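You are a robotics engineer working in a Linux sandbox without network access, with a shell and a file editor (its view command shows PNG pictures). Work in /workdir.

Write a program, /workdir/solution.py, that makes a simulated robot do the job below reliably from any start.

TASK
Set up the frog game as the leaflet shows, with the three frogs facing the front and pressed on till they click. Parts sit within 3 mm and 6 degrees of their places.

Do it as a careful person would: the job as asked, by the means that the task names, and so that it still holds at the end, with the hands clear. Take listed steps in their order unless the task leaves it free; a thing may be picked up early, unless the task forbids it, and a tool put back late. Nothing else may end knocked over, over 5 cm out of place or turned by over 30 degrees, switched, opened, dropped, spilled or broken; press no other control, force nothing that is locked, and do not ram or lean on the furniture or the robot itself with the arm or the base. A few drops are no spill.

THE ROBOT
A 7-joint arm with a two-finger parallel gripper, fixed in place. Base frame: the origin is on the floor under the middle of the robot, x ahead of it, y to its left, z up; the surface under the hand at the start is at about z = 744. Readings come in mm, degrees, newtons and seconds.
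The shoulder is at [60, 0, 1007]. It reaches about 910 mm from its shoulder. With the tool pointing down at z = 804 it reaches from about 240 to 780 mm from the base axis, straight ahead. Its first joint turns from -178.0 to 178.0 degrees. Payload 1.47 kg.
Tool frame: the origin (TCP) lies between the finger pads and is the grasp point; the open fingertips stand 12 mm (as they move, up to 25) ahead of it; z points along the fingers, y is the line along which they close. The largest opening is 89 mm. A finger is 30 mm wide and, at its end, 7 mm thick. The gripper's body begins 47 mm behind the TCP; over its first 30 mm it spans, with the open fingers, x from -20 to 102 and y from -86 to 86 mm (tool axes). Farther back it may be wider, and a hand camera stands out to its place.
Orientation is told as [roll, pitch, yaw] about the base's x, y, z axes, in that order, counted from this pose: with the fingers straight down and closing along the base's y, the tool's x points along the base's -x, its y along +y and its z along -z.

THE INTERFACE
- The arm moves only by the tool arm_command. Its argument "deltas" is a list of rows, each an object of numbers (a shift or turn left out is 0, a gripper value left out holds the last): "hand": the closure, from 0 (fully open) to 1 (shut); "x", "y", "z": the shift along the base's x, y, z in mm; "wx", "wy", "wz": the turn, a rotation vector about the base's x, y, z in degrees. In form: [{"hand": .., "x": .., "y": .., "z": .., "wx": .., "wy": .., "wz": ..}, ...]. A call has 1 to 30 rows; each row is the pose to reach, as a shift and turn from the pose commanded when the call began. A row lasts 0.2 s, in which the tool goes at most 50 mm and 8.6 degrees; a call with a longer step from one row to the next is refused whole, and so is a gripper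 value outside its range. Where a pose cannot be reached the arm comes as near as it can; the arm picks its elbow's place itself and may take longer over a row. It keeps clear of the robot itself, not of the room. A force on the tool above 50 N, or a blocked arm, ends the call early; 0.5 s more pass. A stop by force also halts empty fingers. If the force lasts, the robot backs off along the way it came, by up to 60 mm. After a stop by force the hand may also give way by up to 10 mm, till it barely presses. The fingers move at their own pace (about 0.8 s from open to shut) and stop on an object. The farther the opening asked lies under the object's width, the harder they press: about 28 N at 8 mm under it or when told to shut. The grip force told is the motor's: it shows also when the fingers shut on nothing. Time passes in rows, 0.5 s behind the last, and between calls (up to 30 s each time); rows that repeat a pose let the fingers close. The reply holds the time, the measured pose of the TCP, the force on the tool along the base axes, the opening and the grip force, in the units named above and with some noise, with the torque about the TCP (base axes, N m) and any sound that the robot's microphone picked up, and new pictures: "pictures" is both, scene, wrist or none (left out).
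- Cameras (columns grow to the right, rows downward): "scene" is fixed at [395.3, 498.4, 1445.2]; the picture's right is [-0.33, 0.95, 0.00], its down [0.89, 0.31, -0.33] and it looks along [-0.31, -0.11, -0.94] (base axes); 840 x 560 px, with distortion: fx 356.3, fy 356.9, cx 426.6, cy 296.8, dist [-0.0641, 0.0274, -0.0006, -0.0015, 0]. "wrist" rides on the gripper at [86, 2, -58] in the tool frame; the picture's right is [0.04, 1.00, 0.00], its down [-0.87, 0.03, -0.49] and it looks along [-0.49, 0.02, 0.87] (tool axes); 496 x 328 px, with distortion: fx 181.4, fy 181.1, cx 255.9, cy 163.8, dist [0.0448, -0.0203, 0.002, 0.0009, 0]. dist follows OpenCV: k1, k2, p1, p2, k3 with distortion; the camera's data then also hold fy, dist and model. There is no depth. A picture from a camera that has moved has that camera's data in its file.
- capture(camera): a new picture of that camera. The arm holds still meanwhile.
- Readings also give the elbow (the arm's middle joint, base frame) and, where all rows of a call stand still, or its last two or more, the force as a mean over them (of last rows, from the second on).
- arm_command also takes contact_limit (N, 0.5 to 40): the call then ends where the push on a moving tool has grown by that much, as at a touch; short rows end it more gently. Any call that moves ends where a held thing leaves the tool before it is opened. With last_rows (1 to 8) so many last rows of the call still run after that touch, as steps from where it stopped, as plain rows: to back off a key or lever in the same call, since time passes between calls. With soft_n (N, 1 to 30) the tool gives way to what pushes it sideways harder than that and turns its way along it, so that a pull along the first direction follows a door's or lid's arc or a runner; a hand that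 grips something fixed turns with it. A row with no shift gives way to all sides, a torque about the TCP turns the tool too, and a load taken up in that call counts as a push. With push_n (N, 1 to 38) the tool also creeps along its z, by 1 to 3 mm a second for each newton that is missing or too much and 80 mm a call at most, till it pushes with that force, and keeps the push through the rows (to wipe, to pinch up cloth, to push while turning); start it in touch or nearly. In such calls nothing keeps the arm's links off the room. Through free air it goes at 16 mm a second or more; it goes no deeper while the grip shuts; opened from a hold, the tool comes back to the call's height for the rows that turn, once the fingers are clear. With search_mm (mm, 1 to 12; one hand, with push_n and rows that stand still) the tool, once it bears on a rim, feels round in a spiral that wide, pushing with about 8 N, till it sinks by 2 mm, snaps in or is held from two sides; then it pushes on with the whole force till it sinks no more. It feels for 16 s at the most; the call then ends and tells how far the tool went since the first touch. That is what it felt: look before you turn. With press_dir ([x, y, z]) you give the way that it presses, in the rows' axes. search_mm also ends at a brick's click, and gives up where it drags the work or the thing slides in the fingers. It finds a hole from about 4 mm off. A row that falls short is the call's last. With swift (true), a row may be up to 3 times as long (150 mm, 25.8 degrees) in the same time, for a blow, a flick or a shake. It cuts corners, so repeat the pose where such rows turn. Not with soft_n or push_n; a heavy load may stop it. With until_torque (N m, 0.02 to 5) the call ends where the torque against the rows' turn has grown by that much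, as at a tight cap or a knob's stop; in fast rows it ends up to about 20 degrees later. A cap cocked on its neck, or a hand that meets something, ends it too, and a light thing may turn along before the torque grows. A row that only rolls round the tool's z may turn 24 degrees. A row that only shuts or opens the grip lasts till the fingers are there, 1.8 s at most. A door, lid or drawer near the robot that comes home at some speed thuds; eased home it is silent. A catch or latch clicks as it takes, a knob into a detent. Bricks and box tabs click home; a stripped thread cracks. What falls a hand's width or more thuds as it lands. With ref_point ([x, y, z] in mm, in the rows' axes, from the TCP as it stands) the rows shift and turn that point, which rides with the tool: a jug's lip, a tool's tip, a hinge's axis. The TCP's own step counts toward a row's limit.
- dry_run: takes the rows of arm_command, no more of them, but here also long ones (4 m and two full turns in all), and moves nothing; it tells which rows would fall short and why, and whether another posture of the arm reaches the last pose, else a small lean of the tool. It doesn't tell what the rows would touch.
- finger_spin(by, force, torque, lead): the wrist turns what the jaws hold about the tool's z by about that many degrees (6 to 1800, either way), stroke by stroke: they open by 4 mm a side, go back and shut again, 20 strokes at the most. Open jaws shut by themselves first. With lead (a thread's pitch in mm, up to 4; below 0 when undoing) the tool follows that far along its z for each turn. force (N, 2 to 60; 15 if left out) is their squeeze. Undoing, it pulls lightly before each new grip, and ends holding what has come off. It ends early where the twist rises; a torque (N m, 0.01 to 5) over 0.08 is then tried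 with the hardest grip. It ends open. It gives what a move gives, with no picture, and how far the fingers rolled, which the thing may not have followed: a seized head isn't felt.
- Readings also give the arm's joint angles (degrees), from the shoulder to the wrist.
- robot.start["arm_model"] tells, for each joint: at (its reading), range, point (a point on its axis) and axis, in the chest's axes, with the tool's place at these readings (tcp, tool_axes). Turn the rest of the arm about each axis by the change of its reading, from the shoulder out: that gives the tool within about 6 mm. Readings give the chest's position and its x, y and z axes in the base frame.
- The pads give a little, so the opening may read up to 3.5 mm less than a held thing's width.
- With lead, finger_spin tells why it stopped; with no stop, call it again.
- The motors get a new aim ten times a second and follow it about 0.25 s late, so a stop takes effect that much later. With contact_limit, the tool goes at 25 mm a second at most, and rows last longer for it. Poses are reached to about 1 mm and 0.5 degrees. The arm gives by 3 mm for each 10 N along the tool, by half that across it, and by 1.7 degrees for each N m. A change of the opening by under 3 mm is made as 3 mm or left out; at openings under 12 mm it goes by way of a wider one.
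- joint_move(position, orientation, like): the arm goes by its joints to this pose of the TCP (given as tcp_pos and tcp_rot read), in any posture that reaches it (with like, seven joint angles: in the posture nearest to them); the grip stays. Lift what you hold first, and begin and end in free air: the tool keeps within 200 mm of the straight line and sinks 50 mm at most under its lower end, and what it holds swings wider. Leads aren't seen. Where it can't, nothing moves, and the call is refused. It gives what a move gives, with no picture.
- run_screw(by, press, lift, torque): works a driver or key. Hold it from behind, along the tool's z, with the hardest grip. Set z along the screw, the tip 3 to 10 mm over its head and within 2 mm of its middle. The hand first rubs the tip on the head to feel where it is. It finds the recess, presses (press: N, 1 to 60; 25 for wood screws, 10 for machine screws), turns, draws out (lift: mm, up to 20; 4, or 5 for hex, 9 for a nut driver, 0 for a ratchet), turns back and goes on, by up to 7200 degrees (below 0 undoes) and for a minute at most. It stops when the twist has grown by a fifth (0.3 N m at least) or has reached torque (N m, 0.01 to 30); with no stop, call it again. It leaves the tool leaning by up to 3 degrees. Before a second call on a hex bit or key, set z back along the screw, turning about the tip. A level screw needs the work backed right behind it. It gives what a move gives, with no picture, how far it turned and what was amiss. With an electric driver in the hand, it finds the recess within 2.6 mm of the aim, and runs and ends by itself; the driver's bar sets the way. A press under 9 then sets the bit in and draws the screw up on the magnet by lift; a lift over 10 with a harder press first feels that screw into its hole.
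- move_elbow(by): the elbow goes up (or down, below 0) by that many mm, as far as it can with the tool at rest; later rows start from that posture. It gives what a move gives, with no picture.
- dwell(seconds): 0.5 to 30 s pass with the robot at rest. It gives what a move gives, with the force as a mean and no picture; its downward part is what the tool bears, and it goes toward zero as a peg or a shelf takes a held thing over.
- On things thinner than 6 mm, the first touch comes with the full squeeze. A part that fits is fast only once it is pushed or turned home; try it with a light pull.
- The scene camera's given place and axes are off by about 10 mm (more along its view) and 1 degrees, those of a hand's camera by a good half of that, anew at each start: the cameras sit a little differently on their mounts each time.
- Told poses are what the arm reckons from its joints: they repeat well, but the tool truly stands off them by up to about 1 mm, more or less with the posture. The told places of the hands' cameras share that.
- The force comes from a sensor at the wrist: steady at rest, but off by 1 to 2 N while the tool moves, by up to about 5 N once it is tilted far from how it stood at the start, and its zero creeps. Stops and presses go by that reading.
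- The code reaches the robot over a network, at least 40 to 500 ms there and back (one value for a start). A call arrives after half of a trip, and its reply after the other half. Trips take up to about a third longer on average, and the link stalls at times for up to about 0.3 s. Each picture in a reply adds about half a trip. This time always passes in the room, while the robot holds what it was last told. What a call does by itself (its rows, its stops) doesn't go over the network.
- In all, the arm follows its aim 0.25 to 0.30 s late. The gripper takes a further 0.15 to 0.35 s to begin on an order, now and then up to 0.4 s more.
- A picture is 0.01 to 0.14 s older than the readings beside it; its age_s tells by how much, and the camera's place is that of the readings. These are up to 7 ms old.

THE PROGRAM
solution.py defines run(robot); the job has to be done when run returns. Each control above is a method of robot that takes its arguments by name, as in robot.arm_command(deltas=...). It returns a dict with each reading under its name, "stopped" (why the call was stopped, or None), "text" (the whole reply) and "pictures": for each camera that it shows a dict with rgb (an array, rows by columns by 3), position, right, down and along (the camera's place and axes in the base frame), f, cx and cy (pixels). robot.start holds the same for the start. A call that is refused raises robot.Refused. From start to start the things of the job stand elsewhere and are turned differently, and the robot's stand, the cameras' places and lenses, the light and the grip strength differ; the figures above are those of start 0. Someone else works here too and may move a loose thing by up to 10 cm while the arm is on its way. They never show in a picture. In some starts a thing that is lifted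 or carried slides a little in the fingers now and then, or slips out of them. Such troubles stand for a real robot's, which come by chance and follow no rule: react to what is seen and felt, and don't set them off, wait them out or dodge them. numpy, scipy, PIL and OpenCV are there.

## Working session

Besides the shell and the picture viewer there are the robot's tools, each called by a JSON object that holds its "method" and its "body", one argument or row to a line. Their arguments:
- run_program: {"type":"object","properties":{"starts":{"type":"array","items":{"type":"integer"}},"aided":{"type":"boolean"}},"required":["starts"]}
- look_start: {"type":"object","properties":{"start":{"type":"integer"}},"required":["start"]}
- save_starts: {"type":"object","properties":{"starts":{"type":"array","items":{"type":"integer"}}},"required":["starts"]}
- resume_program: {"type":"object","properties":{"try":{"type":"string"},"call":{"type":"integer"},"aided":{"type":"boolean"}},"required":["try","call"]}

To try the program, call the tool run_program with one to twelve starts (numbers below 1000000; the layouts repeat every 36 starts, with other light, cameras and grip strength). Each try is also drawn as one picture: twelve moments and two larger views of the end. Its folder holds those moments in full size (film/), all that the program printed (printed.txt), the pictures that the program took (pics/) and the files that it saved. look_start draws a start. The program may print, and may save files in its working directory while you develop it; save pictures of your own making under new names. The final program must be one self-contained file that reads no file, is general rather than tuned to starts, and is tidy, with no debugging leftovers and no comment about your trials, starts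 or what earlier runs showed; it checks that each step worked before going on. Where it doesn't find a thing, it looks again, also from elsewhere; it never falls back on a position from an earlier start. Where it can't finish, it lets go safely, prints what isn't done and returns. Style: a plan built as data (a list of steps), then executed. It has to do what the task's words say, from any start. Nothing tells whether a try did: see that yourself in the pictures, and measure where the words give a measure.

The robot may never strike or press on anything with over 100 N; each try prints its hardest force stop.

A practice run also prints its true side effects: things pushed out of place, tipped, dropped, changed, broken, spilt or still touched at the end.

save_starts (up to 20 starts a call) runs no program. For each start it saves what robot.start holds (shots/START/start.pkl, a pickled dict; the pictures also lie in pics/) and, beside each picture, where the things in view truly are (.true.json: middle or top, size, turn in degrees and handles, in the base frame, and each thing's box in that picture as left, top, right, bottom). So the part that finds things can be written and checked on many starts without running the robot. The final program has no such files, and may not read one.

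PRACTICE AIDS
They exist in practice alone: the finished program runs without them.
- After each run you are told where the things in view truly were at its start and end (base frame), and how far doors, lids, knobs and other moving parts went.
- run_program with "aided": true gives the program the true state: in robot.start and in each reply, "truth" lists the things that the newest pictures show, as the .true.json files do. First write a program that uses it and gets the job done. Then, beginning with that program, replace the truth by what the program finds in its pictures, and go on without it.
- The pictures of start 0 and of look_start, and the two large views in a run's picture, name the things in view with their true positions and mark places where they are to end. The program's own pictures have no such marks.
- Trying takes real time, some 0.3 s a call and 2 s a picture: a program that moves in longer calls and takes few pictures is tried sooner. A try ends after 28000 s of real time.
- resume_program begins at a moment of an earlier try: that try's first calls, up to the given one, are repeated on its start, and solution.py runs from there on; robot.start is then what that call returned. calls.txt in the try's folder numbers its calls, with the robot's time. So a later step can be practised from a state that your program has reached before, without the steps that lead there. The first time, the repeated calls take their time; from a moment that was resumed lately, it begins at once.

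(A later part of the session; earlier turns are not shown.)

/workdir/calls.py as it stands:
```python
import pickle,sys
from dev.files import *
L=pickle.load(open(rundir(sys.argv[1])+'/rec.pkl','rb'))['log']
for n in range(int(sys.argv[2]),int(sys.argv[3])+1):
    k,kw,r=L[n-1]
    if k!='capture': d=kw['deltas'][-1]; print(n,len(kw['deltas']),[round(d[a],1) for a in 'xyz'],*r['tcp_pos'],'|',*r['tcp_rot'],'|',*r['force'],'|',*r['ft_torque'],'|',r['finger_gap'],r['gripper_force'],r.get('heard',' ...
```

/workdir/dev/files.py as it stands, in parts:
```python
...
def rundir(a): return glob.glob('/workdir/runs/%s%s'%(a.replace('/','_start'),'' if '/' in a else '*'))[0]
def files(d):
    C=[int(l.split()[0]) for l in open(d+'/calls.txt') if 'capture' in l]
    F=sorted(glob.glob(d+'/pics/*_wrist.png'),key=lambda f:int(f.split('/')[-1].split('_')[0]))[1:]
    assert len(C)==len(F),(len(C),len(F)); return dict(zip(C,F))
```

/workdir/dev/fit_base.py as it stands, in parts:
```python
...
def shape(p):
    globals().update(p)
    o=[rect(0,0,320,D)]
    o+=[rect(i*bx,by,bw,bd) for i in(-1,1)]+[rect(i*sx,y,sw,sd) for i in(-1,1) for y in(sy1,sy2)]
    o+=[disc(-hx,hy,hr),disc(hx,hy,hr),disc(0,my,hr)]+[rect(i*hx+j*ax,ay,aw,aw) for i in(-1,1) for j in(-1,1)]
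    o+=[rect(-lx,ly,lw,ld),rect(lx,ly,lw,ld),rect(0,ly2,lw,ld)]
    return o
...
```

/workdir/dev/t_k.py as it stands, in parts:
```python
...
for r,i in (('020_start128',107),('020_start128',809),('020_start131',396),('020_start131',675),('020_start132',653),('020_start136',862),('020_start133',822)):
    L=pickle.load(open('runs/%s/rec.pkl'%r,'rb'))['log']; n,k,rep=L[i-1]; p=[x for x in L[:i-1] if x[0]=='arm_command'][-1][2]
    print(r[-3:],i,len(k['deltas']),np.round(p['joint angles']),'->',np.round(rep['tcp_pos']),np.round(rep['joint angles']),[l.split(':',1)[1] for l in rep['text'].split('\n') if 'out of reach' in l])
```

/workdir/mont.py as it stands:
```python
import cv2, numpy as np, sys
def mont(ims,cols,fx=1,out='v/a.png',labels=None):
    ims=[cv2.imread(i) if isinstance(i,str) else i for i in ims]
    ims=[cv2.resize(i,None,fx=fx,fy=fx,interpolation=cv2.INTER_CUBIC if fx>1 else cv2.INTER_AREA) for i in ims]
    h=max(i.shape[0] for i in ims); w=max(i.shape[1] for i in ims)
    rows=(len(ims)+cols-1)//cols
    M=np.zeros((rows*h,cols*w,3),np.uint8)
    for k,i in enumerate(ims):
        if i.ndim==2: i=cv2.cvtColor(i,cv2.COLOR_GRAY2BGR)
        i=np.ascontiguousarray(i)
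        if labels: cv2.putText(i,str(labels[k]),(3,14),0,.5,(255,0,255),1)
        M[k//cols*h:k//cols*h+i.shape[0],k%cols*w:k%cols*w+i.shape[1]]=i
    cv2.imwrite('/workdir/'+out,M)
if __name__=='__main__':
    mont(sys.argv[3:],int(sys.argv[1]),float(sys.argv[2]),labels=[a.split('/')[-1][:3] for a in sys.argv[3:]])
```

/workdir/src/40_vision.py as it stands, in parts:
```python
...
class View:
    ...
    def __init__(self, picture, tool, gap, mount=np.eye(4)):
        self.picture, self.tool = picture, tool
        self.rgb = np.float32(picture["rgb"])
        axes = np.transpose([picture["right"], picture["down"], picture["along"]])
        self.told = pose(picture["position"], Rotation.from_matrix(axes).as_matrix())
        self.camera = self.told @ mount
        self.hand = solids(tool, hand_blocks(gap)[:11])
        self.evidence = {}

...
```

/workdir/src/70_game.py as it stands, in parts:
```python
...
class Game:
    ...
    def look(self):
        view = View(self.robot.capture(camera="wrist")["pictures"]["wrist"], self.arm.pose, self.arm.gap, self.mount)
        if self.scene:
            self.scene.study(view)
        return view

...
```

```bash
cd /workdir && cat dev/show.py; cat dev/files.py; cat > crop.py <<'E'
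# python3 crop.py 020/133:670-700:silver ... : the closest wrist picture(s) of the named thing that moved most recently
import sys,pickle,cv2,numpy as np
from dev.files import *
ims=[]
for a in sys.argv[1:]:
    r,span,name,*near=a.split(':'); lo,hi=map(int,span.split('-')); d=rundir(r); F=files(d); L=pickle.load(open(d+'/rec.pkl','rb'))['log']
    C=[(i+1,t) for i in range(lo,min(hi,len(L))) if L[i][0]=='capture' for t in L[i][2].get('truth',[]) if name in t['name'] and 'box' in t]
    if near: p=np.array(eval(near[0])); C=[c for c in C if np.linalg.norm(c[1]['centre'][:2]-p)<25]
    C=[c for c in C if min(c[1]['box'][:2])>2 and c[1]['box'][2]<494 and c[1]['box'][3]<326] or C
    C.sort(key=lambda c:-(c[1]['box'][2]-c[1]['box'][0])*(c[1]['box'][3]-c[1]['box'][1]))
    for n,t in C[:2]:
        im=cv2.imread(F[n]); b=t['box']; s=max(40,int(.9*max(b[2]-b[0],b[3]-b[1]))); im=cv2.getRectSubPix(im,(2*s,2*s),((b[0]+b[2])/2,(b[1]+b[3])/2))
        im=cv2.resize(im,(240,240),interpolation=cv2.INTER_CUBIC); cv2.putText(im,'%s:%d'%(r,n),(2,12),0,.4,(0,0,255)); ims.append(im)
    print(a,C[0][1]['centre'],C[0][1].get('tilt'),C[0][1]['yaw']) if C else print(a,'unseen')
ims+=[0*ims[0]]*(-len(ims)%4); cv2.imwrite('v/a.png',np.vstack([np.hstack(ims[i:i+4]) for i in range(0,len(ims),4)]))
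E
python3 crop.py "020/133:670-760:silver:(400,114)" "020/128:130-400:green:(763,196)" "020/127:50-200:green:(438,587)" "020/136:600-1000:gold thr:(660,347)" "020/127:240-280:wheel" "020/133:340-380:wheel"
```

```text
# python3 -m dev.show 019/112:55 ...  -> the views of the follow_up events
from dev.lib import *
ims=[]
for a in sys.argv[1:]:
    r,n=a.split(':'); R=Rec(r); e=R.of('follow_up',int(n))[0]
    ims+=[cv2.putText(np.uint8(R.view(k).rgb[...,::-1]).copy(),a,(5,15),0,.5,(255,255,255)) for k in e['views'][:2]]
ims+=[0*ims[0]]*(-len(ims)%4)
cv2.imwrite('v/a.png',cv2.resize(np.vstack([np.hstack(ims[i:i+4]) for i in range(0,len(ims),4)]),None,fx=.8,fy=.8,interpolation=cv2.INTER_AREA))
import glob
def rundir(a): return glob.glob('/workdir/runs/%s%s'%(a.replace('/','_start'),'' if '/' in a else '*'))[0]
def files(d):
    C=[int(l.split()[0]) for l in open(d+'/calls.txt') if 'capture' in l]
    F=sorted(glob.glob(d+'/pics/*_wrist.png'),key=lambda f:int(f.split('/')[-1].split('_')[0]))[1:]
    assert len(C)==len(F),(len(C),len(F)); return dict(zip(C,F))
020/133:670-760:silver:(400,114) unseen
020/128:130-400:green:(763,196) unseen
020/127:50-200:green:(438,587) unseen
020/136:600-1000:gold thr:(660,347) unseen
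020/127:240-280:wheel unseen
020/133:340-380:wheel unseenTraceback (most recent call last):
  File "/workdir/crop.py", line 15, in <module>
    ims+=[0*ims[0]]*(-len(ims)%4); cv2.imwrite('v/a.png',np.vstack([np.hstack(ims[i:i+4]) for i in range(0,len(ims),4)]))
            ~~~^^^
IndexError: list index out of range
```

View /workdir/v/a.png

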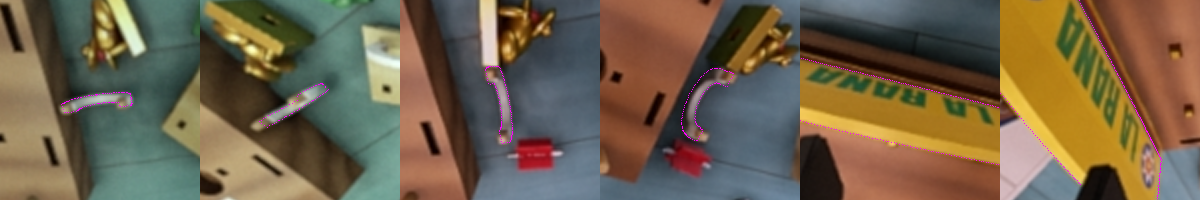

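```bash
cd /workdir && cat > crop.py <<'E'
# python3 crop.py "020/133:670-700:silver[:(x,y)]" ... : the two closest wrist pictures of the named thing
import sys,pickle,cv2,numpy as np
from dev.files import *
ims=[]
for a in sys.argv[1:]:
    r,span,name,*near=a.split(':'); lo,hi=map(int,span.split('-')); d=rundir(r); F=files(d); L=pickle.load(open(d+'/rec.pkl','rb'))['log']; C=[]
    for i in range(lo,min(hi,len(L))):
        if L[i][0]!='capture': continue
        p=L[i][2]['pictures']['wrist']
        for t in L[i][2].get('truth',[]) if name else [dict(name='',centre=eval(near[0]),size=[60],yaw=0)]:
            if name in t['name'] and 'centre' in t and (not near or np.linalg.norm(t['centre'][:2]-np.array(eval(near[0])[:2]))<25):
                q=np.array([p['right'],p['down'],p['along']])@np.subtract(t['centre'],p['position']); u=q[:2]/q[2]*p['f']+(p['cx'],p['cy'])
                C.append((np.linalg.norm(q)+300*(not(15<u[0]<480 and 15<u[1]<230)),i+1,u,max(t['size'])*p['f']/q[2],t))
    C.sort(key=lambda c:c[0])
    for _,n,u,s,t in C[:2]:
        s=max(40,int(.9*s)); im=cv2.resize(cv2.getRectSubPix(cv2.imread(F[n]),(2*s,2*s),tuple(u)),(200,200),interpolation=cv2.INTER_CUBIC); cv2.putText(im,'%s:%d'%(r,n),(2,12),0,.4,(0,0,255)); ims.append(im)
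    print(a,C[0][4]['centre'],C[0][4].get('tilt'),C[0][4]['yaw']) if C else print(a,'unseen')
ims+=[0*ims[0]]*(-len(ims)%6); cv2.imwrite('v/a.png',np.vstack([np.hstack(ims[i:i+6]) for i in range(0,len(ims),6)]))
E
python3 - <<'E'
import pickle
L=pickle.load(open('/workdir/runs/020_start133/rec.pkl','rb'))['log']
print({(*t['centre'],t['tilt']) for k,_,r in L[670:725] if k=='capture' for t in r['truth'] if 'silver' in t['name']})
E
python3 crop.py "020/133:670-728:silver:(405,125)" "020/128:130-400:green:(763,196)" "020/127:50-200:green:(438,587)" "020/136:600-1000:gold thr:(660,347)" "020/127:240-280:wheel" "020/133:340-380:wheel"
```

```text
{(398.0, 125.0, 755.0, 0), (399.0, 114.0, 745.0, 0)}
020/133:670-728:silver:(405,125) [398.0, 125.0, 755.0] 0 -160.0
020/128:130-400:green:(763,196) [763.0, 196.0, 743.0] 136 -135.0
020/127:50-200:green:(438,587) [438.0, 587.0, 745.0] 123 29.0
020/136:600-1000:gold thr:(660,347) [660.0, 347.0, 746.0] 90 163.0
020/127:240-280:wheel [254.0, 490.0, 808.0] 90 -101.0
020/133:340-380:wheel [297.0, 380.0, 823.0] 55 -132.0
```

View /workdir/v/a.png

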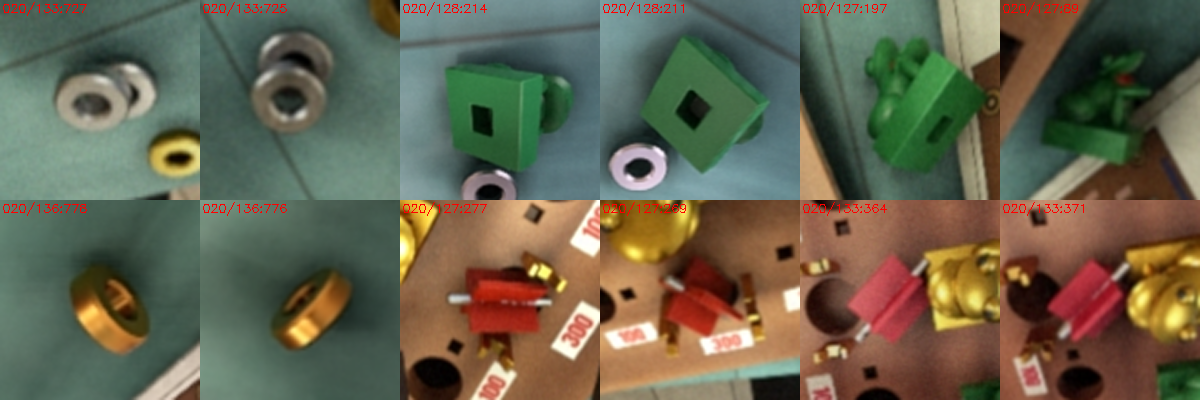

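```bash
cd /workdir && sed -n 1,230p src/40_vision.py
```

```text
# ---------------------------------------------------------------- pictures

CELL = 4  # the step of maps of the ground


def sample(image, pixels):
    pixels = np.float32(pixels)
    return cv2.remap(image, pixels[..., 0], pixels[..., 1], cv2.INTER_LINEAR, borderMode=cv2.BORDER_REPLICATE)


def grown(mask, by):
    return cv2.dilate(np.uint8(mask), np.ones((2 * by + 1,) * 2))


class Palette:
    """Tells colours apart by their hue: red and blue against green, as logarithms, which is the same in light and shade."""

    def __init__(self, white, table, wood):
        self.white = white
        table, wood = (np.median(self.hue(pixels), axis=0) for pixels in (table, wood))
        ranges = {"table": (0.85 * table, 1.5 * table), "wood": (0.85 * wood, 1.3 * wood), "pale": ((-0.07, 0.15), (0.1, -0.18)),
                  "gold": ((0.03, -0.4), (0, -2.5), (0.6, -2.5)), "red": ((0.65, -0.05), (2.5, 1), (2.5, -2.5), (0.7, -0.35)),
                  "green": (table - (0.17, 0.3), (-2.5, -1.1), (-2, -2.5)), "blue": ((-0.15, 0.4), (-2.5, 2.5), (-0.5, 2.5)),
                  "maple": ((0.07, -0.1), (0.03, -0.2), (0.05, -0.33), (0.3, -0.3), (0.3, -0.12))}
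        charts = {colour: cv2.fillPoly(np.ones((500, 500), np.uint8), [np.int32(self.place(np.array(hues)))], 0) for colour, hues in ranges.items()}
        self.distances = {colour: cv2.distanceTransform(chart, cv2.DIST_L2, 5) for colour, chart in charts.items()}

    def hue(self, rgb):
        logs = np.log((rgb + 8) / (self.white + 8))
        return logs[..., ::2] - logs[..., 1:2]

    @staticmethod
    def place(hues):
        return 250 + 100 * hues

    def rate(self, rgb, colour, rivals):
        """How much more like the colour than like its rivals each pixel is, from -1 to 1; dark ones tell nothing."""
        smooth = cv2.GaussianBlur(rgb, (0, 0), 0.6)
        lead = np.min([self.distances[rival] for rival in rivals if rival != colour], axis=0) - self.distances[colour]
        rating = sample(np.clip(lead / 8, -1, 1), self.place(self.hue(smooth)))
        if colour == "pale":
            rating = np.minimum(rating, np.maximum(smooth[..., 1] / 30 - 2.5, 0))
        return rating * np.clip(smooth.max(-1) / 20 - 1, 0, 1)


class View:
    """A picture of the hand camera, and where it was taken from."""

    def __init__(self, picture, tool, gap, mount=np.eye(4)):
        self.picture, self.tool = picture, tool
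        self.rgb = np.float32(picture["rgb"])
        axes = np.transpose([picture["right"], picture["down"], picture["along"]])
        self.told = pose(picture["position"], Rotation.from_matrix(axes).as_matrix())
        self.camera = self.told @ mount
        self.hand = solids(tool, hand_blocks(gap)[:11])
        self.evidence = {}

    @property
    def eye(self):
        return self.camera[:3, 3]

    def project(self, points, camera=None):
        local = apply(inverse(self.camera if camera is None else camera), points)
        x, y = (local[..., i] / np.maximum(local[..., 2], 0.01) for i in (0, 1))
        lens, (k1, k2, p1, p2, _) = self.picture, self.picture["dist"]
        square = x * x + y * y
        near, square = square < 5, np.minimum(square, 3)
        gain = 1 + k1 * square + k2 * square ** 2 + 2 * (p1 * y + p2 * x) * near
        return np.stack([lens["f"] * (x * gain + p2 * square) + lens["cx"], lens["fy"] * (y * gain + p1 * square) + lens["cy"]], -1)

    def rays(self):
        """The directions in which every other pixel of every other row looks."""
        lens = self.picture
        pixels = np.stack(np.meshgrid(*(np.arange(0.5, size, 2) for size in self.rgb.shape[1::-1])), -1)
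        matrix = np.array([[lens["f"], 0, lens["cx"]], [0, lens["fy"], lens["cy"]], [0, 0, 1]])
        flat = cv2.undistortPoints(pixels.reshape(-1, 1, 2), matrix, np.array(lens["dist"], float)).reshape(pixels.shape)
        rays = flat @ self.camera[:3, :2].T + self.camera[:3, 2]
        return rays / np.linalg.norm(rays, axis=-1, keepdims=True)

    def enlarged(self, mask):
        return cv2.resize(np.uint8(mask), self.rgb.shape[1::-1], interpolation=cv2.INTER_NEAREST)

    def shows(self, points, obstacles=None):
        """Which of the points are in the picture and not behind the hand or an obstacle."""
        pixels = self.project(points)
        seen = ((pixels > 3) & (pixels < np.array(self.rgb.shape[1::-1]) - 4)).all(-1)
        seen[seen] = ~hidden(self.eye, points[seen], self.hand if obstacles is None else joined([self.hand, obstacles]))
        return seen


def outline(view, thing, obstacles=None, step=2.0):
    """Visible points on a thing's outline, in its own frame, with their outward normals in the picture."""
    shape, corners = thing.shape, view.project(apply(thing.pose, thing.shape.points)).clip(-3000, 3000)
    firsts = np.cumsum([0] + [len(piece) for piece in shape.pieces])
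    hulls = [a + cv2.convexHull(np.float32(corners[a:b]), returnPoints=False)[:, 0] for a, b in zip(firsts, firsts[1:])]
    tails, heads = np.concatenate(hulls), np.concatenate([np.roll(hull, -1) for hull in hulls])
    owner = np.repeat(range(len(hulls)), [len(hull) for hull in hulls])
    sides = shape.points[heads] - shape.points[tails]
    spacing = step * np.linalg.norm(thing.centre - view.eye) / view.picture["f"]
    run = np.r_[0, np.cumsum(np.linalg.norm(sides, axis=1))]
    side, share = np.divmod(np.interp(np.arange(0, run[-1], spacing), run, range(len(run))), 1)
    side = side.astype(int)
    points = shape.points[tails[side]] + sides[side] * share[:, None]
    pixels = view.project(apply(thing.pose, points))
    normals = (view.project(apply(thing.pose, points + 1e-3 * sides[side])) - pixels)[:, ::-1] * (1, -1)
    normals /= np.linalg.norm(normals, axis=1, keepdims=True) + 1e-12
    keep = view.shows(apply(thing.pose, points), obstacles)
    if shape.name != "base":
        out = (corners[heads] - corners[tails])[:, ::-1] * (1, -1)
        out /= np.linalg.norm(out, axis=1, keepdims=True) + 1e-12
        for offset, margin in ((0, -0.1), (1.5, 0.3)):
            beyond = (pixels + offset * normals) @ out.T - (corners[tails] * out).sum(1)
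            beyond[owner[side][:, None] == owner] = 1
            keep &= np.maximum.reduceat(beyond, np.searchsorted(owner, range(len(hulls))), axis=1).min(1) > margin
    return points[keep], normals[keep]


def profiles(image, pixels, normals, along):
    lines = pixels[:, None] + normals[:, None] * along[:, None]
    return sum(sample(image, lines + normals[:, None, ::-1] * (k, -k)) for k in (-1, 0, 1)) / 3


def edges(rgb, pixels, normals, reach):
    """How far out along each normal the sharpest change of colour lies, and whether there is one."""
    along = np.arange(-reach - 1.5, reach + 1.51, 0.5)
    line = profiles(rgb, pixels, normals, along)
    change = np.linalg.norm(line[:, :-4] + line[:, 1:-3] - line[:, 3:-1] - line[:, 4:], axis=2) / 2
    a, b, c, along = change[:, :-2], change[:, 1:-1], change[:, 2:], along[3:-3]
    best = (np.where((b >= a) & (b > c), b, 0) * np.exp(-0.5 * (along / reach) ** 2)).argmax(1)
    a, b, c = (column[np.arange(len(best)), best] for column in (a, b, c))
    return along[best] + 0.25 * np.clip((a - c) / np.minimum(a - 2 * b + c, -1e-9), -1, 1), (b >= a) & (b > c) & (b > 12)


def borders(evidence, pixels, normals, reach):
    """How far out along each normal a colour ends, and whether anything is known there."""
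    along = np.arange(-reach, reach + 0.1, 0.5)
    line = profiles(evidence, pixels, normals, along)
    return along[(np.cumsum(line, axis=1) - 0.2 * np.abs(along)).argmax(1)] + 0.25, np.abs(line).mean(1) > 0.4


@dataclass
class Match:
    """Points of an outline, and the edges in a picture that they belong on."""
    view: View
    points: np.ndarray
    pixels: np.ndarray
    normals: np.ndarray
    tried: int

    def misses(self, where, camera=None):
        return ((self.view.project(apply(where, self.points), camera) - self.pixels) * self.normals).sum(1)


def match(view, thing, reach, obstacles=None, evidence=None):
    points, normals = outline(view, thing, obstacles, max(1.5, reach / 3))
    pixels = view.project(apply(thing.pose, points))
    if not len(points):
        return Match(view, points, pixels, normals, 0)
    offsets, found = edges(view.rgb, pixels, normals, reach) if evidence is None else borders(evidence, pixels, normals, reach)
    return Match(view, points[found], (pixels + normals * offsets[:, None])[found], normals[found], len(points))


def silhouette(view, thing):
    mask = np.zeros(view.rgb.shape[:2], np.uint8)
    corners = np.int32(16 * view.project(apply(thing.pose, thing.shape.points)).clip(-1500, 1500))
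    for piece in np.split(corners, np.cumsum([len(p) for p in thing.shape.pieces])[:-1]):
        cv2.fillConvexPoly(mask, cv2.convexHull(piece), 1, shift=4)
    return mask


def unexplained(view, colour, things):
    """The evidence for a colour, leaving out the known things that have it."""
    masks = [silhouette(view, thing) for thing in things if thing.shape.colour == colour]
    return view.evidence[colour] * (1 - grown(np.any(masks, axis=0), 2)) if masks else view.evidence[colour]


# How firmly a fit holds on to a guess: along x, y and z, and about them.
FREE = np.diag([0.05] * 6)
RESTING = np.diag([0.1, 0.1, 4, 3, 3, 0.1])
UPRIGHT = np.diag([0.05, 0.05, 30, 50, 50, 0.05])
KNOWN = np.diag([2, 2, 10, 10, 10, 3])
SPINNING = np.diag([2, 2, 10, 0.1, 10, 3])
GRIPPED = np.diag([2, 6, 2, 20, 2, 20])


def in_axes_of(frame, stiffness):
    return stiffness @ np.kron(np.eye(2), frame[:3, :3].T)


class Sighting:
    """What the best few pictures show of one thing near a place, less what other things hide or account for."""

    def __init__(self, shape, place, views, others, most=4):
        self.obstacles = joined([other.solids for other in others])
        ball = ellipsoid(place, np.array([0.7, 0.7, 0.15]) * shape.radius, corners=30)
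        worth = np.array([view.shows(ball, self.obstacles).mean() ** 2 / np.linalg.norm(view.eye - place) for view in views])
        bearings = np.array([unit(view.eye - place) for view in views])
        self.evidence = {}
        while len(self.evidence) < most and worth.max() > 0:
            view = views[worth.argmax()]
            worth *= np.linalg.norm(bearings - bearings[worth.argmax()], axis=1).clip(0, 0.6)
            rays, distance = view.rays(), np.linalg.norm(place - view.eye)
            points = view.eye + rays * np.minimum(distance, (place - view.eye)[2] / np.minimum(rays[..., 2:], -1e-6))
            covered = np.linalg.norm(view.eye + rays * distance - place, axis=-1) < 2 * shape.radius
            covered[covered] = hidden(view.eye, points[covered], joined([view.hand, self.obstacles]))
            self.evidence[view] = unexplained(view, shape.colour, others) * (1 - grown(view.enlarged(covered), 1))

    def support(self, thing):
        """How much of its colour the thing's silhouettes hold, and how well they set it off from the surroundings."""
        sums = np.array([0, 1e-6, 0, 1e-6, 0])
        for view, evidence in self.evidence.items():
            mask, pixel = silhouette(view, thing), np.linalg.norm(view.eye - thing.centre) / view.picture["f"]
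            inside, around = evidence[mask > 0], evidence[grown(mask, 4) > grown(mask, 1)]
            sums += np.array([inside.sum(), np.abs(inside).sum(), around.clip(0).sum(), np.abs(around).sum(), inside.size]) * pixel ** 2
        return sums[0], sums[0] / max(sums[1], 0.4 * sums[4]) - sums[2] / sums[3]

    def fit(self, thing, rough=True, stiffness=RESTING, leeway=3):
        """Moves the thing onto its outlines. Also returns the share of them that lies on edges."""
        if not self.evidence:
            return thing, 0
        size = max(thing.shape.radius * view.picture["f"] / np.linalg.norm(view.eye - thing.centre) for view in self.evidence)
        passes = [(round(np.clip(share * size, 3, 40)), True) for share in (0.35, 0.25, 0.15, 0.08)] * rough
        middle, state = pose(thing.centre, thing.pose[:3, :3]), np.zeros(6)

        def moved(v):
            return nudged(middle, state + v) @ pose(-thing.shape.centre)

        for reach, by_colour in passes + [(reach, False) for reach in (*range(leeway, 1, -1), 2)]:
            matches = [match(view, Thing(thing.shape, moved(0)), reach, self.obstacles, evidence if by_colour else None)
                       for view, evidence in self.evidence.items()]
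```

```bash
cd /workdir && python3 calls.py 020/133 819 823; python3 - <<'E'
import cv2,glob,numpy as np
from dev.files import *
d=rundir('020/133'); F=files(d); a=cv2.imread(glob.glob(d+'/pics/*scene.png')[0]); b=cv2.imread(F[max(c for c in F if c<=821)])
cv2.imwrite('v/a.png',np.hstack([cv2.resize(a,(492,328)),b]))
E
```

```text
819 2 [34.4, -4.4, 20.0] -6.4 596.7 901.7 | -0.1 60.0 -7.5 | -0.8 -0.5 -0.7 | 0.04 0.02 -0.12 | 88.9 0.0 
820 11 [-96.7, 13.4, -48.7] -102.7 610.5 852.4 | 0.2 45.2 -7.5 | -0.9 -0.5 -0.1 | 0.06 -0.09 -0.11 | 88.9 0.1 
822 12 [-69.4, 23.5, -18.2] -171.2 627.6 832.9 | 0.1 10.2 20.8 | -2.1 -0.8 0.2 | 0.1 -0.23 -0.04 | 88.9 0.1 
823 2 [6.6, 2.5, 39.4] -161.5 630.8 872.7 | 0.1 10.2 20.5 | -0.7 -0.2 -0.1 | 0.03 -0.11 -0.05 | 88.9 0.0 
```

View /workdir/v/a.png

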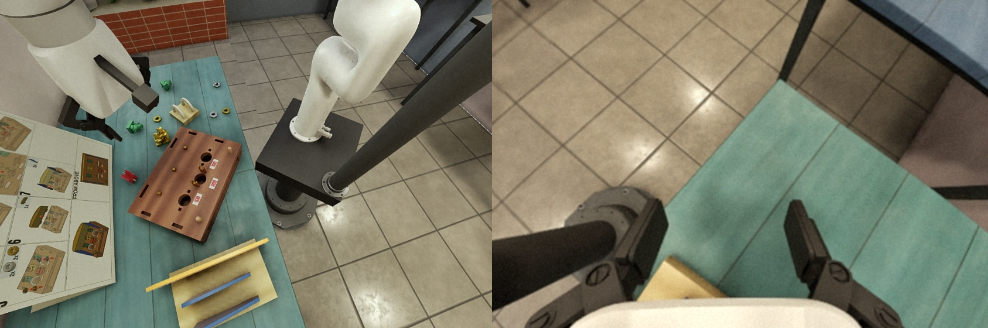

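```bash
cd /workdir && python3 - <<'E'
import cv2,glob,numpy as np,pickle
ims=[]
for s in (25,0,12,16,24,28):
    d=pickle.load(open('shots/%d/start.pkl'%s,'rb')); p=d['pictures']['scene']; R=np.array([p['right'],p['down'],p['along']]); print(s,np.round(p['position']),np.round(d['tcp_pos']),d['joint angles'][0])
    g=np.stack(np.meshgrid(np.arange(-250,350,3.),np.arange(450,-300,-3.)),-1); P=np.dstack([g,np.full(g.shape[:2],745.)]); q=(P-p['position'])@R.T; x,y=q[...,0]/q[...,2],q[...,1]/q[...,2]; r=x*x+y*y; k=1+p['dist'][0]*r+p['dist'][1]*r*r
    im=cv2.remap(p['rgb'][...,::-1].copy(),np.float32(x*k*p['f']+p['cx']),np.float32(y*k*p['fy']+p['cy']),1); cv2.drawMarker(im,(int(310/3),150),(0,0,255),0,10); cv2.drawMarker(im,(int(250/3),int(250/3)),(255,0,0),0,10); ims.append(im)
cv2.imwrite('v/a.png',np.hstack(ims))
print(sorted({tuple(np.round(np.array(pickle.load(open('shots/%d/start.pkl'%s,'rb'))['pictures']['scene']['position'][:2])/50).astype(int)*50) for s in range(36)}).__repr__().replace('np.int64',''))
E
```

```text
25 [  58.  648. 1283.] [ 415.  204. 1025.] 65.1
0 [ 395.  498. 1445.] [  18.  396. 1039.] 95.3
12 [ 394. -644. 1437.] [ 262. -443. 1017.] -64.1
16 [ 404.  498. 1450.] [ 335.  333. 1127.] 48.4
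24 [ 408.  642. 1295.] [ 464. -209. 1047.] -29.6
28 [ 224. -491. 1435.] [ 375.  113. 1062.] 69.8
[((50), (500)), ((50), (650)), ((200), (-650)), ((200), (-500)), ((200), (500)), ((200), (650)), ((250), (500)), ((250), (650)), ((400), (-650)), ((400), (500)), ((400), (650))]
```

View /workdir/v/a.png

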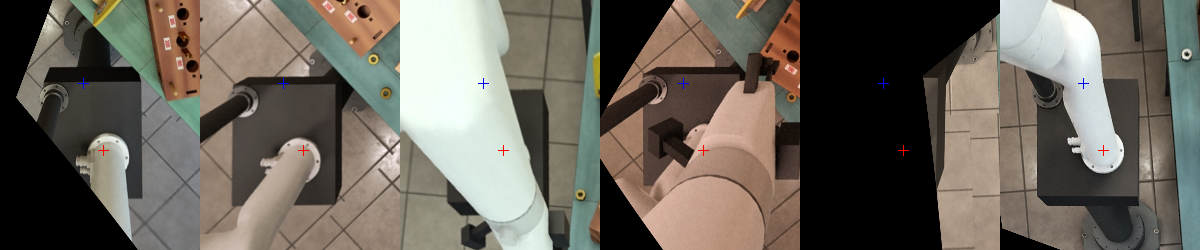

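```bash
cd /workdir && ls runs/020_start133/film | head -20 | tr '\n' ' '; python3 - <<'E'
import cv2,numpy as np
a=cv2.imread('runs/020_start133/film.png'); print(a.shape)
cv2.imwrite('v/a.png',cv2.resize(a,None,fx=1000/a.shape[1],fy=1000/a.shape[1],interpolation=cv2.INTER_AREA))
E
```

```text
00_0s.png 01_57s.png 02_162s.png 03_275s.png 04_437s.png 05_682s.png 06_1056s.png 07_1301s.png 08_1606s.png 09_1988s.png 10_2452s.png 11_2897s.png (1000, 1280, 3)
```

View /workdir/v/a.png

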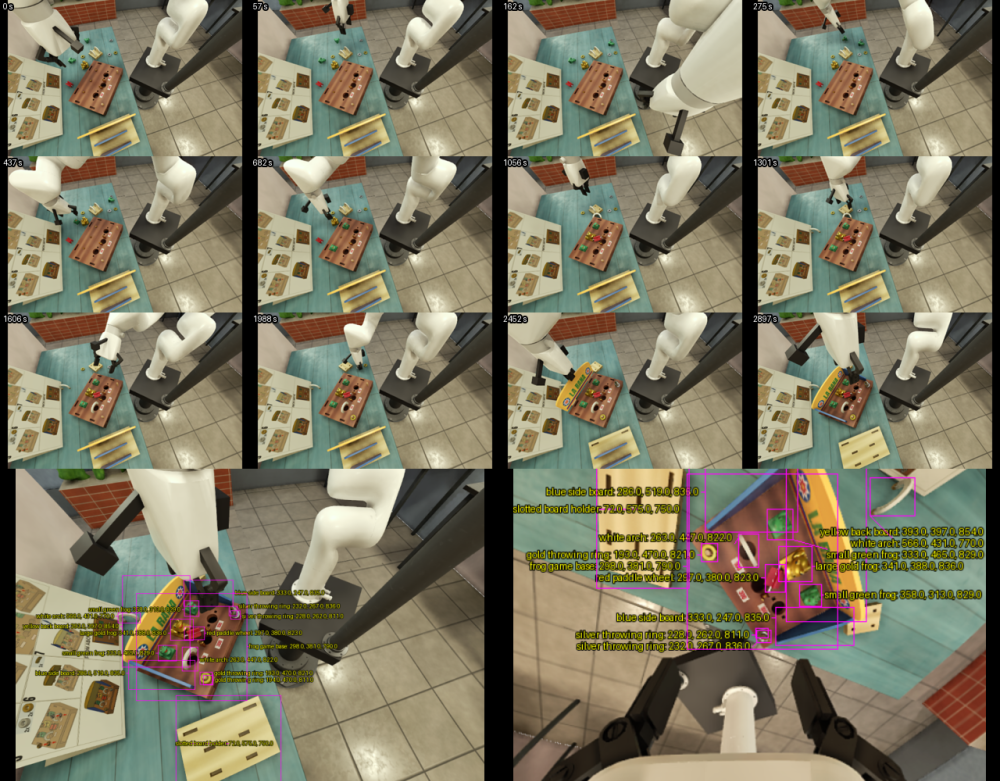

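```bash
cd /workdir && sed -n 230,252p src/40_vision.py; sed -n 1,58p dev/lib.py | cut -c1-240
```

```text
                       for view, evidence in self.evidence.items()]
            step, left = least_squares(lambda v: np.concatenate([m.misses(moved(v)) for m in matches]), 6, reach / 1.3,
                                       lambda v: np.r_[stiffness @ (state + v) * (reach if by_colour else 1), v / 3], 4)
            state = state + step
        return Thing(thing.shape, moved(0)), (np.abs(left) < 0.8 + size / 150).sum() / max(20, sum(m.tried for m in matches))

    def identify(self, guesses, benefit=0, **options):
        """Fits the most promising guesses. Returns the best one with its rating, for which colour counts at least as `benefit`."""
        guesses = sorted(guesses, key=lambda guess: -self.support(guess)[0])
        fits = []
        while guesses and len(fits) < 8:
            fits.append(self.fit(guesses[0], **options))
            guesses = [guess for guess in guesses if apart(guess.pose, guesses[0].pose)[1] > 20]
        areas, fills = np.array([self.support(thing) for thing, _ in fits]).clip(0).T
        agreements = np.array([agreement for _, agreement in fits])
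        best = (areas * agreements).argmax()
        return fits[best][0], max(fills[best], benefit) * agreements[best]


def ground_grid(middle, reach):
    cells = np.arange(-reach, reach, CELL)
    return middle + np.stack(np.meshgrid(cells, cells, [0]), -1)[:, :, 0]

import glob,pickle,time,sys
import numpy as np
np.set_printoptions(precision=2,suppress=True,linewidth=190)
from mont import mont
for _f in sorted(glob.glob('/workdir/src/*.py')): exec(compile(open(_f).read(),_f,'exec'))
def logs(only=None):
    for f in sorted(glob.glob('/workdir/runs/01[23]_*/log.pkl')):
        n=int(f.split('start')[1][:3])
        if not only or n in only: yield n,pickle.load(open(f,'rb'))
def draw(view,things,fx=2,crop=None,obst=None,img=None,col=(255,0,255),at=None):
    im=view.rgb[...,::-1] if img is None else img
    im=cv2.resize(np.uint8(np.clip(im,0,255)),None,fx=fx,fy=fx,interpolation=cv2.INTER_CUBIC)
    if im.ndim==2: im=cv2.cvtColor(im,cv2.COLOR_GRAY2BGR)
    for t in things:
        for u,v in view.project(apply(t.pose,outline(view,t,obst,1.)[0])):
            u,v=int(round((u+.5)*fx-.5)),int(round((v+.5)*fx-.5))
            if 0<=u<im.shape[1] and 0<=v<im.shape[0]: im[v,u]=col
    if crop:
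        c=(view.project(things[0].centre if at is None else at).clip(0,np.array(view.rgb.shape[1::-1]))*fx).astype(int); r=int(crop*fx); im=cv2.copyMakeBorder(im,r,r,r,r,0)[c[1]:c[1]+2*r,c[0]:c[0]+2*r]
    return im
def calibrated(only=None):
    C=pickle.load(open('/workdir/dev/cal.pkl','rb'))
    for n,L in logs(only):
        base,s,m=C[n]; vs=[View(l['pic'],l['pose'],l['gap'],m) for l in L['log']]
        for v,l in zip(vs,L['log']): v.tag=l['tag']
        yield n,L,vs,base,s
KEY={'green frog':'green frog','gold frog':'gold frog','paddle wheel':'wheel','arch':'white arch','gold ring':'gold thr','silver ring':'silver thr','back board':'back board','side board':'side board','arch holder':'arch holder','leaflet':'l
def err(thing,truth):
    P=apply(thing.pose,thing.shape.corners if thing.shape.holder else thing.shape.points); c=[t for t in truth if KEY[thing.shape.name] in t['name']]
    if not c: return '?'
    t=min(c,key=lambda t:np.linalg.norm(t['centre'][:2]-thing.centre[:2])); R=turn(Z,t['yaw']); Q=P@R; m=R@(Q.min(0)+Q.max(0))/2
    per=360//len(thing.shape.likenesses); tilt=np.degrees(np.arccos(np.clip(thing.pose[2,2],-1,1)))
    return 'd%.1f y%.0f t%.0f/%d'%(np.linalg.norm(m[:2]-t['centre'][:2]),(heading(thing.pose[:,0])-t['yaw']+per/2)%per-per/2 if tilt<45 and per>20 else 0,tilt,t.get('tilt',0))
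from dev.files import *
ALL={s.name:s for s in [st.shape for st in PLAN]+[BASE,LEAFLET,ARCH_HOLDER,BOARD_HOLDER]}
class Rec:
    def __init__(s,name):
        s.d=rundir(name); s.F=files(s.d); R=pickle.load(open(s.d+'/rec.pkl','rb')); s.ev,s.log,s.start=R['ev'],R['log'],R['start']
        m=s.of('mount')[0]; s.mount,s.scale=m['mount'],m['scale']; e=s.of('stock')[0]; s.cache={}; s.sc=None
        s.sc=Scene(e['things'][0][2],s.scale,[s.view(n) for n in e['views']]); s.P=Planner(s.start); s.P.scene=s.sc; s.P.floor=s.sc.table
    def of(s,kind,n=None): return [e for e in s.ev if e['kind']==kind and n in (None,e['n'])]
    def view(s,n):
        if n not in s.cache:
            r=s.log[n-1][2]; v=s.cache[n]=View(dict(r['pictures']['wrist'],rgb=cv2.imread(s.F[n])[...,::-1]),r['tool'],r['gap'],s.mount); v.n=n; v.truth=r.get('truth')
            if s.sc: s.sc.study(v)
        return s.cache[n]
    def thing(s,p):
        S=ALL[p[0]]; return Thing(s.sc.shapes.get(S) or S.scaled(p[1]/S.radius),p[2].copy())
    def at(s,e):
        s.sc.things=[s.thing(p) for p in e['things']]; s.sc.base=s.sc.things[0]; s.sc.placed={}
        for st in PLAN:
            if e['kind']!='follow_up': s.sc.claim(st)
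        return s.sc,[s.view(n) for n in e['views']]
def check_route(P,t,tr):
    sc=P.scene; sc.things.remove(t); held=Thing(t.shape,inverse(tr.grip.pose)); a=shifted(tr.grip.on(tr.source),(t.shape.raised+20+24*(tr.grip.scoop is not None))*Z)
    try: P.route(a,P.kinematics.solve([a])[0][0],shifted(tr.destination@tr.grip.pose,44*Z),hand_blocks(tr.grip.width),held); r=''
    except NoWay: r='NOWAY'
    sc.things.append(t); return r
```

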